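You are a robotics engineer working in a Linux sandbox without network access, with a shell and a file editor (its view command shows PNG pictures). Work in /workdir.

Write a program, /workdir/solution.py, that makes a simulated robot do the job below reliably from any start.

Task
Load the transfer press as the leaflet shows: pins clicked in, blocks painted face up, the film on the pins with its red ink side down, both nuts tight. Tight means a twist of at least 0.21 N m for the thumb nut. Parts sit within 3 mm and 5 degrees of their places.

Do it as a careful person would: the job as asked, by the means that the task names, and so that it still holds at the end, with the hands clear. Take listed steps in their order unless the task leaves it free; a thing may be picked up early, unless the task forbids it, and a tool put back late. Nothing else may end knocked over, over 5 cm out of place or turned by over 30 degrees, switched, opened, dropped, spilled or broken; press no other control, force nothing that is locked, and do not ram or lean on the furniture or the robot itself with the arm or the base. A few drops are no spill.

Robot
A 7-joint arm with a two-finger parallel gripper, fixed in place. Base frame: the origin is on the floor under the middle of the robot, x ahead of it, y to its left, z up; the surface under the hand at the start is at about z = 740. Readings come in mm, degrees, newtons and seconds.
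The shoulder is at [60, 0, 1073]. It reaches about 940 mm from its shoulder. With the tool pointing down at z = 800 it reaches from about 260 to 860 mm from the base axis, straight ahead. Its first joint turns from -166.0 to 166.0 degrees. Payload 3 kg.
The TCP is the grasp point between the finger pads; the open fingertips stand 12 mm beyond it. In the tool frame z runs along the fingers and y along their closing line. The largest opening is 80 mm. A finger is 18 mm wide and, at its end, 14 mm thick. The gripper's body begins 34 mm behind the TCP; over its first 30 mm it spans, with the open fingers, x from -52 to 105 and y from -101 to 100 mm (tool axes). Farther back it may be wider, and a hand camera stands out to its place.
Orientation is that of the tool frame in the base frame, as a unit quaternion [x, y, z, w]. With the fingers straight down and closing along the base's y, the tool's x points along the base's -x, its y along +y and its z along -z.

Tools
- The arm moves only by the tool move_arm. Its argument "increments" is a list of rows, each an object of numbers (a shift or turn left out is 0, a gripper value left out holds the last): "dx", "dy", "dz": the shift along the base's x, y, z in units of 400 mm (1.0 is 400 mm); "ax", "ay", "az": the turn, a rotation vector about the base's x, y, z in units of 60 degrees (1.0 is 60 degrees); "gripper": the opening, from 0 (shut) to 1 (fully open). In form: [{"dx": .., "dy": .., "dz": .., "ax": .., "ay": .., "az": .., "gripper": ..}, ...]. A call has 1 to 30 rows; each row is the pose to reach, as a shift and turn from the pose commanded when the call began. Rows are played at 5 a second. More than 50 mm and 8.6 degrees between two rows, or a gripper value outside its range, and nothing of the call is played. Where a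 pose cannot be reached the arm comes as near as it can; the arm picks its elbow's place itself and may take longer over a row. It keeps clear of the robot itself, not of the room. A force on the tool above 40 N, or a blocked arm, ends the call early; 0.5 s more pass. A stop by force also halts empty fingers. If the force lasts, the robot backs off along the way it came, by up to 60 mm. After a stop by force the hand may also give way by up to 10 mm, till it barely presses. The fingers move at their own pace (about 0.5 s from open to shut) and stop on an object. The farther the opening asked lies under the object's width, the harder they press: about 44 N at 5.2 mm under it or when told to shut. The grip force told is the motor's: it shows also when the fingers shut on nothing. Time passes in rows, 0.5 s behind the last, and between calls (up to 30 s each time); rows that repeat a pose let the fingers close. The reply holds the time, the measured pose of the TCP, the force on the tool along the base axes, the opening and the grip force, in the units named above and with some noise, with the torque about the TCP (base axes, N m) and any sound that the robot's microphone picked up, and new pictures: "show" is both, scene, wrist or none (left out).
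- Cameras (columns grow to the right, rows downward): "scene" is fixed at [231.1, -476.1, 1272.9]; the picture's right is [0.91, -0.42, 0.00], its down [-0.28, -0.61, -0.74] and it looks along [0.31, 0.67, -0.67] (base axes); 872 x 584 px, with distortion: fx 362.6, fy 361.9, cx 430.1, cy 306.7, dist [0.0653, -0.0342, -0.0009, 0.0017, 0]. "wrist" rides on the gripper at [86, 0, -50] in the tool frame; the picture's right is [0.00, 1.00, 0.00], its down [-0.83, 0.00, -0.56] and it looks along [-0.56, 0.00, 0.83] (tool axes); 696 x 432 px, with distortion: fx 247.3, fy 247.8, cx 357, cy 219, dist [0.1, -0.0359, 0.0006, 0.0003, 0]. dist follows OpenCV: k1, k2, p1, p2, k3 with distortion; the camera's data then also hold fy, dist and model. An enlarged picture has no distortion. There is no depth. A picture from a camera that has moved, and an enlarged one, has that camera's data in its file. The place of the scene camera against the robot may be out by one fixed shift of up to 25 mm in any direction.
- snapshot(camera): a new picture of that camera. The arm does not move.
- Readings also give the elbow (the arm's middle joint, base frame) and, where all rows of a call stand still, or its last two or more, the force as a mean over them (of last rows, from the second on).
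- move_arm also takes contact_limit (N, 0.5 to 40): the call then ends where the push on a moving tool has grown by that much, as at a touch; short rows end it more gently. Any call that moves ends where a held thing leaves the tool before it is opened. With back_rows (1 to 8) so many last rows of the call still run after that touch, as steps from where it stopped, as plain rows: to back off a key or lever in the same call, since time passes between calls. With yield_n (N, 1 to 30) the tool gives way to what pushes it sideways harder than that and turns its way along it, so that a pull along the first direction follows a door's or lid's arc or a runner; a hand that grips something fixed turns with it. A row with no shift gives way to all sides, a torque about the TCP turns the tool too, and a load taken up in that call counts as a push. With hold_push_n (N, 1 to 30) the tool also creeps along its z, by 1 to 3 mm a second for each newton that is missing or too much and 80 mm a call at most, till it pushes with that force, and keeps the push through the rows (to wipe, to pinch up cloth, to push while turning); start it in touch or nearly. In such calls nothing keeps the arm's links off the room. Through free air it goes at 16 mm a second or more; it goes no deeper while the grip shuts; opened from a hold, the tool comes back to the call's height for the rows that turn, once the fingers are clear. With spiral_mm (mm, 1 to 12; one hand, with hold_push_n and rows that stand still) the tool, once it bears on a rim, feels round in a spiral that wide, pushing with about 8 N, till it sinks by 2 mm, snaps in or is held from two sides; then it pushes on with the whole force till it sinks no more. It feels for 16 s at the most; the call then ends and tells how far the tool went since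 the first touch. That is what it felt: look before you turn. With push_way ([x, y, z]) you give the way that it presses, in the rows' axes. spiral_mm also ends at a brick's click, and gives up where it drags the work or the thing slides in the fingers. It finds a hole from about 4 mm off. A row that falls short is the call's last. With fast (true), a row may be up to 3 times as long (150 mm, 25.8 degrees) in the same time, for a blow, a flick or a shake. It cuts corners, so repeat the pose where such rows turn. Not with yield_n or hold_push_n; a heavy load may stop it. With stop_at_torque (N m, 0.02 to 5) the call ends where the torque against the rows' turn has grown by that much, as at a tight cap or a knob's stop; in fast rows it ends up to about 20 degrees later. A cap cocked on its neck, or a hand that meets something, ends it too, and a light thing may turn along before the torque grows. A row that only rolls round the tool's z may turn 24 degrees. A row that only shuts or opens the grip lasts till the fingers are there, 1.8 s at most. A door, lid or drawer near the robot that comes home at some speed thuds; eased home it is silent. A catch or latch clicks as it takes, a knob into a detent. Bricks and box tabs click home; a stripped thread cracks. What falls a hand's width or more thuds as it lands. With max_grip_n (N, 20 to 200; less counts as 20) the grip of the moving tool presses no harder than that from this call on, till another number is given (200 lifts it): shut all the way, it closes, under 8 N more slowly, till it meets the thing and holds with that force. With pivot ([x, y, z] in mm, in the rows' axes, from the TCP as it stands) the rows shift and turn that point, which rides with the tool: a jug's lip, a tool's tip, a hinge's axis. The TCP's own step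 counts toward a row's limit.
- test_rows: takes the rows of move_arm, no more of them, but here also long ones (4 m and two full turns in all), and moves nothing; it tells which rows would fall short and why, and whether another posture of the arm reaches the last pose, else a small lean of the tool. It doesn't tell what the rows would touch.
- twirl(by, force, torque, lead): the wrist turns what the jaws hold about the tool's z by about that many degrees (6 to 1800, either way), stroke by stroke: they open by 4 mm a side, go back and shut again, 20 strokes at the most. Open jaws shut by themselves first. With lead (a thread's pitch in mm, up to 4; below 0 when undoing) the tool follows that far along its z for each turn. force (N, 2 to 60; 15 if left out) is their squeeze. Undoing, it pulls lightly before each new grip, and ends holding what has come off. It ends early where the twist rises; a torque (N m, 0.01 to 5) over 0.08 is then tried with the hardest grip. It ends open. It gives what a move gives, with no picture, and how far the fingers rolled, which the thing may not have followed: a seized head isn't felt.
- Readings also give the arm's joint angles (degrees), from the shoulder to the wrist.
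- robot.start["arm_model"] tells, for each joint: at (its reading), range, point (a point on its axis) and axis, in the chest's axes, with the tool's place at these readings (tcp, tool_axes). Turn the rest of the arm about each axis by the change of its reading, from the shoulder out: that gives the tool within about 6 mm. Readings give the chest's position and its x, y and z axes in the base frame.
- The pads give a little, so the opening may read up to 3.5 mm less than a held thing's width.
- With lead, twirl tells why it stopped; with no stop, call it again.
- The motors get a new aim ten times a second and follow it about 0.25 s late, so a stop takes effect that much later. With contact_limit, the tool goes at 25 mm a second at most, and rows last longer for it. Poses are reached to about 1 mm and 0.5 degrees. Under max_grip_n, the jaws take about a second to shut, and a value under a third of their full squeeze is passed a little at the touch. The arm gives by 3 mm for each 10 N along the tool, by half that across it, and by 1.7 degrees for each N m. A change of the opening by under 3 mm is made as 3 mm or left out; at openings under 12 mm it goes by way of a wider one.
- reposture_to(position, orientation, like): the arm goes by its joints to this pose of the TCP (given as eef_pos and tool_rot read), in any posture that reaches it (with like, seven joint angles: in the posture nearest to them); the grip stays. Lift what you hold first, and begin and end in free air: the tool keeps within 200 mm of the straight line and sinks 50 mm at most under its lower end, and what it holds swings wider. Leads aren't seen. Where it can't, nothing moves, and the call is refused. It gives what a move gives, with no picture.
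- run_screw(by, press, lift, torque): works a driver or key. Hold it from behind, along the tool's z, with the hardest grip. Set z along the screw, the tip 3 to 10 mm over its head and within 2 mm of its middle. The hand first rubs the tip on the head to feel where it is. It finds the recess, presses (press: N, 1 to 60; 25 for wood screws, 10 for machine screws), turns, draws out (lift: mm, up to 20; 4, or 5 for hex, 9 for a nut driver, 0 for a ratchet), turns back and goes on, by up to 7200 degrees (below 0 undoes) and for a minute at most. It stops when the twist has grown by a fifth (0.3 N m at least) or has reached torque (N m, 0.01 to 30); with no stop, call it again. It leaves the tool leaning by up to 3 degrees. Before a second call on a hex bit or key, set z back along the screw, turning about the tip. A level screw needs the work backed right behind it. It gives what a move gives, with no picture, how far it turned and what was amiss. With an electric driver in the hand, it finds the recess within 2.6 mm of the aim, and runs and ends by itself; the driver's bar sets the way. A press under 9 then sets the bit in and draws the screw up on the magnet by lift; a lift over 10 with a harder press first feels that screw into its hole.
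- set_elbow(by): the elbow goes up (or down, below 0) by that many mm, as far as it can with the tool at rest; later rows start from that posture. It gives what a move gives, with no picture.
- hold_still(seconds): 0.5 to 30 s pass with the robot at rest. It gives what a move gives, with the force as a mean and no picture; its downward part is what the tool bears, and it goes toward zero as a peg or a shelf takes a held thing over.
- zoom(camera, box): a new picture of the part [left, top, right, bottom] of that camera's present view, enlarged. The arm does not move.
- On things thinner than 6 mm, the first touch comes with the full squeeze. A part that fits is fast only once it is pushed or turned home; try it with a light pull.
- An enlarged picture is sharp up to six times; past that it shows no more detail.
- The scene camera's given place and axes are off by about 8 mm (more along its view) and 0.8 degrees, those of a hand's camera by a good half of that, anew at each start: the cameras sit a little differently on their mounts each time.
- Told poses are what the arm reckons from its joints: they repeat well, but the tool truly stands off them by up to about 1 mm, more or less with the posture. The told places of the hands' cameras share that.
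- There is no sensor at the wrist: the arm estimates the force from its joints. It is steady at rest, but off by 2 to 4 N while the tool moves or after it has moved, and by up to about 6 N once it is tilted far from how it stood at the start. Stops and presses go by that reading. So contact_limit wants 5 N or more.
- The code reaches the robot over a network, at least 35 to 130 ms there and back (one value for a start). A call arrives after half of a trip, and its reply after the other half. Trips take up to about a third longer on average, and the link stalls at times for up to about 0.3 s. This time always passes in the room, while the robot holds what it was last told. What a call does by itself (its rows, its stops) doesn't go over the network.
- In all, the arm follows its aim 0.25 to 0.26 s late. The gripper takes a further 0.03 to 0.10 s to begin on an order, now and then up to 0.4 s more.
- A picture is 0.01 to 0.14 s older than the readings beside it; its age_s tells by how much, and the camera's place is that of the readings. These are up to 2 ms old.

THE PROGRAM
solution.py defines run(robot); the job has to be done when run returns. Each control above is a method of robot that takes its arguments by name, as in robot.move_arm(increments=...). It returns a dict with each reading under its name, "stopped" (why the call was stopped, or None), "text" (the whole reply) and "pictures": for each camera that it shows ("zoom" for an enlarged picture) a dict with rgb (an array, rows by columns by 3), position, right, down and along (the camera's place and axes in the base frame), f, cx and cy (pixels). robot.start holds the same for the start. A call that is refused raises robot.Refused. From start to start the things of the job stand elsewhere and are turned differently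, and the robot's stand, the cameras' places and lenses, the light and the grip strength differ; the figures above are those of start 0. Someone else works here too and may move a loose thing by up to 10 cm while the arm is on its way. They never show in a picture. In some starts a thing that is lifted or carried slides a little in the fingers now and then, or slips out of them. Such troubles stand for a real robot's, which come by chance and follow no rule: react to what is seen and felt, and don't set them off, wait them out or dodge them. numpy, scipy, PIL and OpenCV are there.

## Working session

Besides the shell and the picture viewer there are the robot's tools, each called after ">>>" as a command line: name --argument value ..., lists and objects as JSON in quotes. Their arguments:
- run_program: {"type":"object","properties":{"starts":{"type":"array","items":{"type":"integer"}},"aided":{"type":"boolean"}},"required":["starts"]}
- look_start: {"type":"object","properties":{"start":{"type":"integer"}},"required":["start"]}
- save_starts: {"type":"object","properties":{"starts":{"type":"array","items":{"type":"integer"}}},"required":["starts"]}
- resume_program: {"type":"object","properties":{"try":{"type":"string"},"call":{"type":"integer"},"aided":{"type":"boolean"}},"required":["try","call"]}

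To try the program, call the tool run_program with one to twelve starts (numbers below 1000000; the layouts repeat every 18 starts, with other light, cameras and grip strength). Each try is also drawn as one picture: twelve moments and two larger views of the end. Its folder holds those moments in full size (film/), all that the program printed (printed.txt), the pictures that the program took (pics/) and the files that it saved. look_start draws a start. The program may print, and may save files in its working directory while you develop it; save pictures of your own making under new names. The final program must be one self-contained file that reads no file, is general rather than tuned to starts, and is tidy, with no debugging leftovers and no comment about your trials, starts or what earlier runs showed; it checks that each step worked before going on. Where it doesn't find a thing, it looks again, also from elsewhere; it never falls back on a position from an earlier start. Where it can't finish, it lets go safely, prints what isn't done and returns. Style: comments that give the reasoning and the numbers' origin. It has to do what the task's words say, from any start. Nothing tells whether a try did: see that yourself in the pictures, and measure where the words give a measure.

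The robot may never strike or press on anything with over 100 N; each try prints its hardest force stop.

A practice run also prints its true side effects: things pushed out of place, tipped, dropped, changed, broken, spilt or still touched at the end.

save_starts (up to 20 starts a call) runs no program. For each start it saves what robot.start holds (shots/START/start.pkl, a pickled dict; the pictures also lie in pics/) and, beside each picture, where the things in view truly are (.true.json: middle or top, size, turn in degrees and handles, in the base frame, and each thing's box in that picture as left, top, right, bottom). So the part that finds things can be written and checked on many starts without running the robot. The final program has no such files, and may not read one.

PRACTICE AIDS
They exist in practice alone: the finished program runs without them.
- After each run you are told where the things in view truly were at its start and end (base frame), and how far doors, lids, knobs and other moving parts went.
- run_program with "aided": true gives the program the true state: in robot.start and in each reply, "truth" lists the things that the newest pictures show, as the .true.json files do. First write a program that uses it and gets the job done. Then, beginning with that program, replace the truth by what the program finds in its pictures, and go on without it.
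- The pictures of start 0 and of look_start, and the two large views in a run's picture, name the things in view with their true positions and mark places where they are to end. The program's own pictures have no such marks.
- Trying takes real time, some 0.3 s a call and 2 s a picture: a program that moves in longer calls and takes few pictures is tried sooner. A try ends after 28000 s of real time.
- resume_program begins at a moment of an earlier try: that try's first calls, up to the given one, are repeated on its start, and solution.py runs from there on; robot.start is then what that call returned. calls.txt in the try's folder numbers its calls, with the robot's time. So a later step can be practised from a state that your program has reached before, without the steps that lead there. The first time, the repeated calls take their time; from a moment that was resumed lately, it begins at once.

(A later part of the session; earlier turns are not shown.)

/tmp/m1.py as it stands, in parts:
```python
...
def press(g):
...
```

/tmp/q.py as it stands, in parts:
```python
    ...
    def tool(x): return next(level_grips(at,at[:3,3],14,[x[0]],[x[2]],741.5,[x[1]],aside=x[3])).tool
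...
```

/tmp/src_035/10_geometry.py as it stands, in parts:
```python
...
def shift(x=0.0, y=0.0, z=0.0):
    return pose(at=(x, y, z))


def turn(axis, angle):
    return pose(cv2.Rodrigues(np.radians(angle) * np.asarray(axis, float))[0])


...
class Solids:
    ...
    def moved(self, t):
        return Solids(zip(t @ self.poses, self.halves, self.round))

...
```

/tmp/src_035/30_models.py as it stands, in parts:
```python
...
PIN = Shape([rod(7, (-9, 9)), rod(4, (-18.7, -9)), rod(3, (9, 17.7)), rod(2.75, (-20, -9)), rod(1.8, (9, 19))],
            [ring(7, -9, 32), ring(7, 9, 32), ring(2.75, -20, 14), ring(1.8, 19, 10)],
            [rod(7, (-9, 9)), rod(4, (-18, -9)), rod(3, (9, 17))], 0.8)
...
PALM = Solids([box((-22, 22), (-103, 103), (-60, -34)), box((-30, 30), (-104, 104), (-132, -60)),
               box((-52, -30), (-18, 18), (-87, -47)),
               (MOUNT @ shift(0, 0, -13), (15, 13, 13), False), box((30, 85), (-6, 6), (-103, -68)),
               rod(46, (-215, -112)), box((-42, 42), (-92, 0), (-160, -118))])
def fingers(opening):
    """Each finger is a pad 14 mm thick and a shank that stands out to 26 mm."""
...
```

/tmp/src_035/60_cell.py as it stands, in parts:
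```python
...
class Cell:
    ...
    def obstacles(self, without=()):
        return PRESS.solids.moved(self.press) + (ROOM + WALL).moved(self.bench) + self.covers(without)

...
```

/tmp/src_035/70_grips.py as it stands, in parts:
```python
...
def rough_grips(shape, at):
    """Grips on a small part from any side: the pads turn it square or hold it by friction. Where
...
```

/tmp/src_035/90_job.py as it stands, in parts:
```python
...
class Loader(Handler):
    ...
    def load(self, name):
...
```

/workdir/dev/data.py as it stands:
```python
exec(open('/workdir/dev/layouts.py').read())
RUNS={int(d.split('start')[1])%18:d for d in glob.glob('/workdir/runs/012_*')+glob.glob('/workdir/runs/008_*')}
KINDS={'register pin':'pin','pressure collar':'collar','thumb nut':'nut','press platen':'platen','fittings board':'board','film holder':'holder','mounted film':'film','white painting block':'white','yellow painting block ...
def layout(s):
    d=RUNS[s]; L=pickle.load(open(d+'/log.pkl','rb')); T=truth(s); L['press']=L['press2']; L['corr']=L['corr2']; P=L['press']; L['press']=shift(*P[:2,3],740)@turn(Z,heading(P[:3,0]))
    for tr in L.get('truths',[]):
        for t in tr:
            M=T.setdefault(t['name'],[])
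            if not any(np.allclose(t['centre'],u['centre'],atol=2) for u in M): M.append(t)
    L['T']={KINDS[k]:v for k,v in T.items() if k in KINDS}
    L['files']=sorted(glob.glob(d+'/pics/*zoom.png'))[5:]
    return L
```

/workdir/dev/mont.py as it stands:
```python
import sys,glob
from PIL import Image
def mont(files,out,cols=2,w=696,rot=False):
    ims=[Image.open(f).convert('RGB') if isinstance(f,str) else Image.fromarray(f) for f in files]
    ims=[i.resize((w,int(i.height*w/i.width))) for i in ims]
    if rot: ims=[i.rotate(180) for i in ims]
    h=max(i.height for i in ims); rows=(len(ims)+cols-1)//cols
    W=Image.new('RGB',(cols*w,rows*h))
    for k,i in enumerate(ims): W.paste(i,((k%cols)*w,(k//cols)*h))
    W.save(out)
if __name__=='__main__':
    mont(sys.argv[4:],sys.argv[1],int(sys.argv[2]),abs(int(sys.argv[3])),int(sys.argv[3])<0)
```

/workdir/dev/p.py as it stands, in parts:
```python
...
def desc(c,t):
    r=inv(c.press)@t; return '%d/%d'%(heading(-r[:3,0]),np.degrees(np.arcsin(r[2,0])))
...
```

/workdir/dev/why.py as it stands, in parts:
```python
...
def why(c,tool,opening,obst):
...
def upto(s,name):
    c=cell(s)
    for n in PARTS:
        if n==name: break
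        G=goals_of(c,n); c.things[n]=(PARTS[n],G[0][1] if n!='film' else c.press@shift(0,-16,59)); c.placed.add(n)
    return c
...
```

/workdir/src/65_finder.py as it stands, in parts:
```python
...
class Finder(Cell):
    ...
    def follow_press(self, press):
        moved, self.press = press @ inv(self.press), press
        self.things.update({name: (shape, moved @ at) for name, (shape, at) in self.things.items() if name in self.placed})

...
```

```bash
cd /workdir; cat dev/why.py; cat dev/load.py; cat dev/p.py; grep -n -E "TROUBLE|LOST|stroke|slid|novel|fallen|inspect|pick|DONE|CHECKP|via" runs/035_start81/dbg.txt | cut -c1-150 | head -70
```

```text
__name__='x'; exec(open('dev/p.py').read())
import collections as C
def why(c,tool,opening,obst):
    K=c.arm.kinematics
    if tool[2,2]>-.1: return 'up'
    if not K.may_reach(tool): return 'far'
    hand=fingers(opening)+PALM; wanted=np.r_[[1,1,2]*2,[2]*len(PALM.round)]
    for rise in (0,3,15,30):
        g=hand.moved(shift(z=rise)@tool).gaps(obst)-wanted
        if g.min()<0: return 'hit%d'%g.argmin()
    J=K.natural(tool)
    if J is None: return 'ik'
    if c.posture(tool,obst) is None: return 'links'
    if c.posture(shift(z=45)@tool,obst,J) is None: return 'ik45'
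    return 'ok'
def upto(s,name):
    c=cell(s)
    for n in PARTS:
        if n==name: break
        G=goals_of(c,n); c.things[n]=(PARTS[n],G[0][1] if n!='film' else c.press@shift(0,-16,59)); c.placed.add(n)
    return c
def full(n): return [k for k in PARTS if short(k)==n][0]
def foot(im,T,solids,col):
    for t,h,r in solids.moved(T):
        pts=apply(t,[(i*h[0],j*h[1],k*h[2]) for i in(-1,1) for j in(-1,1) for k in(-1,1)]) if not r else apply(t,[(h[0]*np.cos(a),h[0]*np.sin(a),k*h[2]) for a in np.arange(0,6.28,.3) for k in(-1,1)])
        cv2.polylines(im,[cv2.convexHull(np.int32(pts[:,:2]*(1,-1)*1.2*16+175*16))],True,col,1,cv2.LINE_AA,4)
def top(c,n,extra=None):
    im=np.full((350,350,3),255,'u1'); p=apply(inv(c.press),c.things[n][1][:3,3]); T=shift(*-p)@inv(c.press)
    foot(im,T,(PRESS.solids+ROOM).moved(c.press),(0,150,0))
    for k,(S,at) in c.things.items(): foot(im,T,S.solids.moved(at),(255,0,0) if k==n else (0,0,0))
    if extra is not None: foot(im,T,extra,(0,0,255))
    return im
if sys.argv[1:]:
  ims=[]
  for a in sys.argv[1:]:
    s,n=a.split(':'); n=full(n); c=upto(int(s),n); S,at=c.things[n]; O=c.obstacles(without=[n]); G=goals_of(c,n)
    grips=grips_for(S,at)+(list(rough_grips(S,at)) if S in SMALL else []); W=[why(c,g.tool,g.opening,O+S.solids.moved(at)) for g in grips]
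    print(a,rel(c,at).round(1),'base',at[:2,3].round(),'press',c.press[:2,3].round(),round(c.facing),dict(C.Counter(W)))
    ok=[g for g,w in zip(grips,W) if w=='ok']; kinds={kind_of(g):g for g in ok}
    print('   ok suits',len(ok),len(kinds),dict(C.Counter(why(c,goal@inv(g.hold),g.width+RELEASE,O) for g in list(kinds.values())[:6] for _,goal in G)))
    im=top(c,n); cv2.putText(im,a,(5,20),0,.6,(0,0,0)); ims.append(im)
  while len(ims)%4: ims.append(ims[0]*0)
  Image.fromarray(np.vstack([np.hstack(ims[i:i+4]) for i in range(0,len(ims),4)])).save('/tmp/top.png')
import glob,sys,json,pickle
import numpy as np, cv2
from PIL import Image
np.set_printoptions(precision=2,suppress=True,linewidth=200)
sys.path.insert(0,'/workdir/dev')
from mont import mont
for _f in sorted(glob.glob('/workdir/src/*.py')): exec(compile(open(_f).read(),_f,'exec'))
def loadpic(f):
    d=json.load(open(f[:-4]+'.json')); d['rgb']=np.array(Image.open(f).convert('RGB')); return d
def draw(view,items,up=1,gamma=.7):
    im=(255*(np.clip(view.image,0,255)/255)**gamma).astype('u1'); im=cv2.resize(im,None,fx=up,fy=up,interpolation=cv2.INTER_CUBIC)
    for it in items:
        shape,at=it[:2]; col=it[2] if len(it)>2 else (255,0,255)
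        rows=visible_edges(view,shape,at,it[3] if len(it)>3 else Solids())
        for u,v in view.project(apply(at,rows[:,:3])):
            cv2.circle(im,(int(((u+.5)*up-.5)*16),int(((v+.5)*up-.5)*16)),14,col,-1,cv2.LINE_AA,4)
    return im
exec(open('dev/load.py').read()); exec(open('dev/data.py').read()); exec(open('dev/exp.py').read())
import time
cv2.setNumThreads(1)
def dbg(*a): pass
class R: pass
def cell(s):
    r=R(); r.start=start_of(s); c=Loader(r); c.press,th=pickle.load(open(f'dev/things{s}.pkl','rb')); c.bench=c.press
    c.things={k:(SHAPES[S],at) for k,(S,at) in th.items()}
    return c
def desc(c,t):
    r=inv(c.press)@t; return '%d/%d'%(heading(-r[:3,0]),np.degrees(np.arcsin(r[2,0])))
def short(n): return n.replace('first ','1').replace('second ','2').replace(' block','')
def goals_of(c,n):
    i=n.startswith('second'); S=PARTS[n]
    if S is PIN: return c.round_goals(*PIN_HOLES[i],49)
    if S is BLOCK:
        seat=c.press@shift(POCKET_X[n],POCKET_Y,BED+9); return [(0,seat),(0,seat@turn(Z,180))]
    if S is FILM:
        hinge = c.press @ shift(0, PIN_HOLES[0][1], BLOCK_TOP + 8)
        return [(angle, hinge @ turn(X, -angle) @ shift(y=-FILM_HOLE_Y)) for angle in (18, 24, 30, 36)]
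    if S is PLATEN:
        seat = c.press @ shift(0, POCKET_Y, FILM_TOP + 21); return [(0,seat),(0,seat@turn(Z,180))]
    if S is COLLAR:
        G=c.round_goals(*STUDS[i],PLATEN_TOP+5); return G+[(0,g@turn(X,180)) for _,g in G]
    return c.round_goals(*STUDS[i],STUD_TOP+8)
if __name__=='__main__':
  for s in map(int,sys.argv[1:]):
    c=cell(s); out=[]; t0=time.time()
    for n in PARTS:
        G=goals_of(c,n); o=''
        if n=='film':
            for m,(S,at) in list(c.things.items()):
                if S in SMALL and S.solids.moved(at).gaps(UNDER_TAB.moved(c.press)).min()<0:
                    _,p,f=c.next_move(m,c.parks(m)); o+='[%s %s]'%(short(m),p and '%d%s'%(p.cost,f)); c.things[m]=(S,p.goal)
        for k in range(5):
            m,p,final=c.next_move(n,G)
            tw=n.replace('first','second')
            if not p and k==0 and tw!=n: c.things[n],c.things[tw]=c.things[tw],c.things[n]; o+='swap>'; continue
            if not p:
                t1=time.time(); T=c.drag_plan(n)
                if T: o+='drag%d(%s,%ds)>'%(distance(*T),desc(c,T[0]),time.time()-t1); c.things[n]=(PARTS[n],T[1]@inv(T[0])@c.things[n][1]); continue
                o+='STUCK'; c.things[n]=(PARTS[n],G[0][1]); break
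            if final and PARTS[n] is PIN:
                hole=PIN_HOLES[side(n)]; tool=shift(z=24)@p.goal@inv(p.grip.hold); O=c.obstacles(without=[n]); body=PALM+fingers(14)+PIN.solids.moved(p.grip.hold)
                o+='via'+''.join('%d'%(c.clearance([w:=shift(*c.press[:3,:2]@(x-hole[0],POCKET_Y-hole[1]))@tool,tool],body,O)>4 and c.posture(w,O) is not None) for x in (hole[0],hole[0]/2,0))+'/'
            c.things[m]=(PARTS[m],p.goal if m!='film' else c.press@shift(0,-16,59))
            if final: o+='%d'%p.cost; break
            o+=(short(m) if m!=n else '')+('perch' if p.goal[2,3]>770 else 'park')+('R' if p.grip.rough else '')+'%d>'%p.cost
        c.placed.add(n); out.append(short(n)+':'+o)
    print(s,' '.join(out),'t%.0f'%(time.time()-t0),flush=True)
17:inspect 1 0.4 ('PIN', array([-311.2 , -181.45,    7.01,  165.02,   -0.97,    0.26,    0.  ]))
19:inspect 2 0.77 ('PIN', array([-311.88, -184.97,    7.04,  164.81,   -0.97,    0.26,    0.  ]))
23:inspect 1 0.71 ('PIN', array([-368.76, -128.  ,    6.98,  -48.  ,    0.67,   -0.74,    0.  ]))
25:inspect 2 0.77 ('PIN', array([-368.63, -128.1 ,    6.88,  -48.04,    0.67,   -0.74,    0.  ]))
34:CHECKPOINT survey call 83
35:inspect 1 0.39 ('PIN', array([-310.95, -180.8 ,    7.01,  -15.4 ,    0.96,   -0.27,    0.  ]))
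37:inspect 2 0.71 ('PIN', array([-312.07, -184.86,    6.93,  164.68,   -0.96,    0.26,    0.  ]))
39:inspect 1 0.86 ('COLLAR', array([-263.74, -194.74,    5.05,   40.63,    0.  ,    0.  ,    1.  ]))
41:pick first collar [-263.74 -194.74    5.05   40.63    0.      0.      1.  ] tool [-262.04 -198.36   14.35  -64.87    0.      0.     -1.  ] cost 4.0
52:inspect 1 0.09 ('PIN', array([-302.57, -177.41,    7.  ,   -4.99,    1.  ,   -0.09,    0.  ]))
54:inspect 2 0.13 ('PIN', array([-304.22, -178.95,    7.  ,    2.58,    1.  ,    0.05,    0.  ]))
56:fallen 0.19 [-303.35 -179.13   24.75    6.47   -0.86    0.01   -0.51]
58:novel (-265, -115, 0) (0.055, [-357.0, -204.0, 8.0])
59:inspect 1 0.43 ('PIN', array([-360.08, -196.69,    7.  ,  171.62,   -0.99,    0.15,    0.  ]))
61:inspect 2 0.76 ('PIN', array([-363.1 , -199.5 ,    7.02,  170.86,   -0.99,    0.16,    0.  ]))
63:pick first pin [-363.1  -199.5     7.02  170.86   -0.99    0.16    0.  ] tool [-363.1  -199.5    15.68   -9.14    0.17   -0.03   -0.98] cost 3.33 o
75:inspect 1 0 None
77:inspect 2 0.73 ('PIN', array([-122.37,  -47.36,   46.91, -110.1 ,   -0.34,   -0.94,    0.  ]))
79:pick first pin [-122.37  -47.36   46.91 -110.1    -0.34   -0.94    0.  ] tool [-126.15  -57.69   54.84   69.9     0.31    0.86   -0.41] cost 22.0 o
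85:via -50.0
88:LOST first pin [-49.72  43.74  65.41  84.13  -0.     0.01   1.  ]
89:TROUBLE first pin the first pin slipped out of the fingers
91:inspect 1 0.36 ('PIN', array([ -49.52,   20.33,   47.  , -179.87,   -1.  ,   -0.  ,    0.  ]))
93:inspect 2 0.21 ('PIN', array([-47.11,  17.61,  47.  , -89.8 ,   0.  ,  -1.  ,   0.  ]))
95:fallen 0.31 [-56.51  64.61  45.63   3.34   1.     0.07  -0.02]
97:novel press
98:novel gap (0.012, [-63.0, 59.0, 8.0])
100:novel (-10, -135, 0)
101:novel (-10, -135, 60)
102:novel (-265, -115, 0)
103:novel (-265, -115, 60)
104:novel (-305, 135, 0)
106:novel (-305, 135, 60)
107:novel (230, -120, 0) (0.006, [196.0, -164.0, 8.0])
108:novel (230, -120, 60) (0.006, [198.0, -166.0, 8.0])
109:novel (305, 90, 0)
110:novel (305, 90, 60)
111:inspect 1 0.68 ('PIN', array([-65.56,  66.07,   7.03,  -0.08,   1.  ,  -0.  ,   0.  ]))
113:inspect 2 0.52 ('PIN', array([-65.6 ,  66.1 ,   6.99,  -0.04,   1.  ,  -0.  ,   0.  ]))
116:inspect 3 0.41 ('PIN', array([-65.49,  66.12,   6.96,  -0.01,   1.  ,  -0.  ,   0.  ]))
118:fallen 0.76 [-65.79  65.6    9.81  77.92   1.    -0.01   0.  ]
121:inspect 1 0.71 ('PIN', array([-368.89, -127.98,    6.97,  -47.96,    0.67,   -0.74,    0.  ]))
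123:inspect 2 0.78 ('PIN', array([-368.76, -127.95,    6.71,  -48.  ,    0.67,   -0.74,    0.  ]))
125:pick first pin [-368.76 -127.95    6.71  -48.      0.67   -0.74    0.  ] tool [-368.76 -127.95   15.37  -48.     -0.12    0.13   -0.98] cost 3.33 
136:inspect 1 0 None
138:inspect 2 0.63 ('PIN', array([123.1 , -46.39,  47.03, -59.72,   0.5 ,  -0.86,   0.  ]))
140:inspect 3 0.64 ('PIN', array([123.03, -46.07,  47.11, -60.26,   0.5 ,  -0.87,   0.  ]))
142:fallen 0.63 [122.95 -45.87  47.41 -63.42   0.5   -0.87  -0.02]
144:pick first pin [123.03 -46.07  47.11 -60.26   0.5   -0.87   0.  ] tool [128.49 -55.62  55.04 119.74  -0.45   0.79  -0.41] cost 22.0 open 25.0 
151:via -50.0
164:DONE load first pin real 1207
165:CHECKPOINT load_firstpin call 352
166:inspect 1 0.67 ('PIN', array([-65.41,  65.82,   7.01,  -0.03,   1.  ,  -0.  ,   0.  ]))
168:inspect 2 0.46 ('PIN', array([-66.41,  65.78,   7.07,   0.06,   1.  ,   0.  ,   0.  ]))
170:inspect 3 0.38 ('PIN', array([-66.52,  65.73,   7.06, 179.44,  -1.  ,   0.01,   0.  ]))
172:fallen 0.76 [-65.83  65.74   9.83 -92.4    1.    -0.     0.  ]
176:stroke [  0.  -35.   52.8 -90.    0.    0.   -1. ] [  0.  -67.   52.8 -90.    0.    0.   -1. ] -0.6
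177:  slid t818 tcp [  0.73 -56.53  52.4 ] F [17.5 18.9  6.5] w 0.0 g 30.3 stop  | []
181:inspect 1 0.57 ('PIN', array([-66.65,  89.34,   7.  ,  -0.47,   1.  ,  -0.01,   0.  ]))
183:inspect 2 0.67 ('PIN', array([-66.39,  89.35,   6.96,  -0.18,   1.  ,  -0.  ,   0.  ]))
185:fallen 0.68 [-66.43  89.35   6.91 -84.26   1.    -0.    -0.01]
187:TROUBLE second pin there is no way to take hold of the second pin
189:inspect 1 0.42 ('PIN', array([ -66.11,   82.  ,    7.01, -178.34,   -1.  ,   -0.03,    0.  ]))
191:inspect 2 0.71 ('PIN', array([-66.25,  89.41,   7.1 ,  -0.19,   1.  ,  -0.  ,   0.  ]))
193:TROUBLE second pin there is no way to take hold of the second pin
195:inspect 1 0.72 ('PIN', array([-66.53,  89.5 ,   7.02,  -0.1 ,   1.  ,  -0.  ,   0.  ]))
197:inspect 2 0.73 ('PIN', array([-66.3 ,  89.33,   7.12,  -0.14,   1.  ,  -0.  ,   0.  ]))
199:TROUBLE second pin there is no way to take hold of the second pin
```

```bash
cd /workdir; cat > /tmp/g.py <<'E'
import sys; A=sys.argv[1:]; sys.argv=sys.argv[:1]
exec(open('dev/why.py').read())
def gapcell(s,x,pull,first=True):
    c=upto(s,'second pin' if first else 'first pin'); n='second pin'
    c.follow_press(c.press@shift(y=-pull)); c.things[n]=(PIN,c.bench@shift(x,65.8,7)@turn(Y,90)); return c,n
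for s in map(int,A):
  for x in (-60,60):
    for pull in (24,40):
        c,n=gapcell(s,x,pull); S,at=c.things[n]; O=c.obstacles(without=[n])
        grips=list(rough_grips(S,at)); W=[why(c,g.tool,g.opening,O+S.solids.moved(at)) for g in grips]
        print(s,x,pull,dict(C.Counter(W)))
        E=[(g,w) for g,w in zip(grips,W) if abs(g.tool[:3,1]@c.bench[:3,0])>.99 and abs(g.hold[1,3])<1]
        if s==int(A[0]) and x<0: print('   end-to-end',sorted({(desc(c,g.tool),w) for g,w in E}))
E
python3 /tmp/g.py 9 2 | cut -c1-900; python3 - <<'E'
exec(open('/workdir/dev/load.py').read())
for i,(t,h,r) in enumerate(fingers(50)+PALM): print(i,t[:3,3].round(),np.round(h))
E
```

```text
9 -60 24 {'hit6': 9109, 'hit7': 1416, 'hit0': 408, 'hit9': 1153, 'hit3': 466, 'far': 508, 'hit1': 26, 'hit8': 894, 'hit11': 80, 'hit12': 234, 'hit4': 14, 'hit10': 734, 'hit2': 6}
   end-to-end [('-90/-16', 'hit10'), ('-90/-23', 'hit10'), ('-90/-29', 'hit10'), ('-90/-29', 'hit11'), ('-90/-9', 'hit10'), ('-90/0', 'hit10'), ('-90/16', 'hit9'), ('-90/23', 'hit6'), ('-90/23', 'hit8'), ('-90/23', 'hit9'), ('-90/29', 'hit6'), ('-90/29', 'hit7'), ('-90/29', 'hit8'), ('-90/37', 'hit6'), ('-90/37', 'hit8'), ('-90/44', 'hit8'), ('-90/9', 'hit9'), ('90/-10', 'hit0'), ('90/-10', 'hit3'), ('90/-10', 'hit7'), ('90/-10', 'hit9'), ('90/-17', 'hit9'), ('90/-24', 'hit9'), ('90/-29', 'hit9'), ('90/0', 'hit8'), ('90/10', 'hit8'), ('90/17', 'hit8'), ('90/24', 'hit8'), ('90/29', 'hit11'), ('90/29', 'hit8'), ('90/38', 'far'), ('90/45', 'far')]
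9 -60 40 {'hit6': 9026, 'hit7': 1376, 'hit0': 395, 'hit9': 1157, 'hit3': 410, 'far': 508, 'hit8': 1116, 'hit11': 80, 'hit12': 242, 'hit10': 734, 'hit1': 4}
   end-to-end [('-90/-16', 'hit10'), ('-90/-23', 'hit10'), ('-90/-29', 'hit10'), ('-90/-29', 'hit11'), ('-90/-9', 'hit10'), ('-90/0', 'hit10'), ('-90/16', 'hit9'), ('-90/23', 'hit7'), ('-90/23', 'hit8'), ('-90/23', 'hit9'), ('-90/29', 'hit8'), ('-90/37', 'hit8'), ('-90/44', 'hit8'), ('-90/9', 'hit9'), ('90/-10', 'hit0'), ('90/-10', 'hit3'), ('90/-10', 'hit7'), ('90/-10', 'hit9'), ('90/-17', 'hit9'), ('90/-24', 'hit9'), ('90/-29', 'hit9'), ('90/0', 'hit8'), ('90/10', 'hit8'), ('90/17', 'hit8'), ('90/24', 'hit8'), ('90/29', 'hit11'), ('90/29', 'hit8'), ('90/38', 'far'), ('90/45', 'far')]
9 60 24 {'hit6': 8952, 'hit7': 1456, 'hit9': 1166, 'hit0': 475, 'far': 304, 'hit3': 460, 'hit1': 39, 'hit8': 1024, 'hit11': 98, 'hit12': 292, 'hit4': 31, 'hit10': 734, 'hit5': 10, 'hit2': 7}
9 60 40 {'hit6': 9026, 'hit7': 1410, 'hit9': 1189, 'hit0': 488, 'far': 304, 'hit3': 466, 'hit8': 1033, 'hit11': 98, 'hit12': 292, 'hit4': 4, 'hit10': 734, 'hit1': 4}
2 -60 24 {'hit6': 8939, 'far': 1090, 'hit7': 1138, 'hit0': 339, 'hit9': 1126, 'hit3': 457, 'hit1': 26, 'hit8': 785, 'hit12': 342, 'hit4': 12, 'hit11': 68, 'hit10': 722, 'hit2': 4}
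2 -60 40 {'hit6': 8914, 'far': 1090, 'hit7': 1096, 'hit0': 290, 'hit9': 1130, 'hit3': 412, 'hit8': 965, 'hit12': 357, 'hit11': 68, 'hit10': 722, 'hit1': 4}
2 60 24 {'hit6': 7768, 'far': 3430, 'hit9': 1166, 'hit0': 475, 'hit3': 460, 'hit1': 39, 'hit8': 762, 'hit7': 486, 'hit4': 31, 'hit12': 2, 'hit10': 412, 'hit5': 10, 'hit2': 7}
2 60 40 {'hit6': 7842, 'far': 3430, 'hit9': 1189, 'hit0': 488, 'hit3': 466, 'hit8': 771, 'hit7': 440, 'hit12': 2, 'hit4': 4, 'hit10': 412, 'hit1': 4}
0 [  0. -32.   1.] [ 9.  7. 11.]
1 [  0. -37. -15.] [10.  8.  5.]
2 [  0. -42. -28.] [11. 10.  8.]
3 [ 0. 32.  1.] [ 9.  7. 11.]
4 [  0.  37. -15.] [10.  8.  5.]
5 [  0.  42. -28.] [11. 10.  8.]
6 [  0.   0. -47.] [ 22. 103.  13.]
7 [  0.   0. -96.] [ 30. 104.  36.]
8 [-41.   0. -67.] [11. 18. 20.]
9 [ 94.   0. -61.] [15. 13. 13.]
10 [ 58.   0. -86.] [28.  6. 18.]
11 [   0.    0. -164.] [46. 46. 52.]
12 [   0.  -46. -139.] [42. 46. 21.]
```

```bash
cd /workdir; ls runs/035_start81/ | head -80 | tr '\n' ' '; sed -n 176,186p runs/035_start81/dbg.txt | cut -c1-100
```

```text
calls.txt dbg.txt film film.png h00.jpg h01.jpg h02.jpg h03.jpg h04.jpg h05.jpg h06.jpg h07.jpg h08.jpg h09.jpg h10.jpg h11.jpg h12.jpg h13.jpg h14.jpg h15.jpg h16.jpg h17.jpg h18.jpg h19.jpg h20.jpg h21.jpg h22.jpg h23.jpg h24.jpg h25.jpg h26.jpg h27.jpg h28.jpg h29.jpg h30.jpg h31.jpg h32.jpg h33.jpg h34.jpg h35.jpg h36.jpg h37.jpg h38.jpg h39.jpg h40.jpg h41.jpg h42.jpg h43.jpg h44.jpg h45.jpg h46.jpg h47.jpg h48.jpg pics printed.txt solution.py state_load_firstpin.pkl state_survey.pkl station_0.pkl station_1.pkl station_10.pkl station_11.pkl station_12.pkl station_2.pkl station_3.pkl station_4.pkl station_5.pkl station_6.pkl station_7.pkl station_8.pkl station_9.pkl stroke [  0.  -35.   52.8 -90.    0.    0.   -1. ] [  0.  -67.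   52.8 -90.    0.    0.   -1. ] -0.6
  slid t818 tcp [  0.73 -56.53  52.4 ] F [17.5 18.9  6.5] w 0.0 g 30.3 stop  | []
elbow [ 81.5  26.5 -26.6 129.3  24.8  27.9  -9. ]
review 0.78 [ 0.68  0.36  0.16 -0.03]
elbow [ 63.6  31.1 -15.7  88.    9.5  82.3   0.5]
inspect 1 0.57 ('PIN', array([-66.65,  89.34,   7.  ,  -0.47,   1.  ,  -0.01,   0.  ]))
   pic 42
inspect 2 0.67 ('PIN', array([-66.39,  89.35,   6.96,  -0.18,   1.  ,  -0.  ,   0.  ]))
   pic 43
fallen 0.68 [-66.43  89.35   6.91 -84.26   1.    -0.    -0.01]
   pic 44
```

```bash
cd /workdir; python3 dev/mont.py /tmp/m.png 2 700 runs/035_start81/h39.jpg runs/035_start81/h40.jpg runs/035_start81/h42.jpg runs/035_start81/h43.jpg
```

```text
(no output)
```

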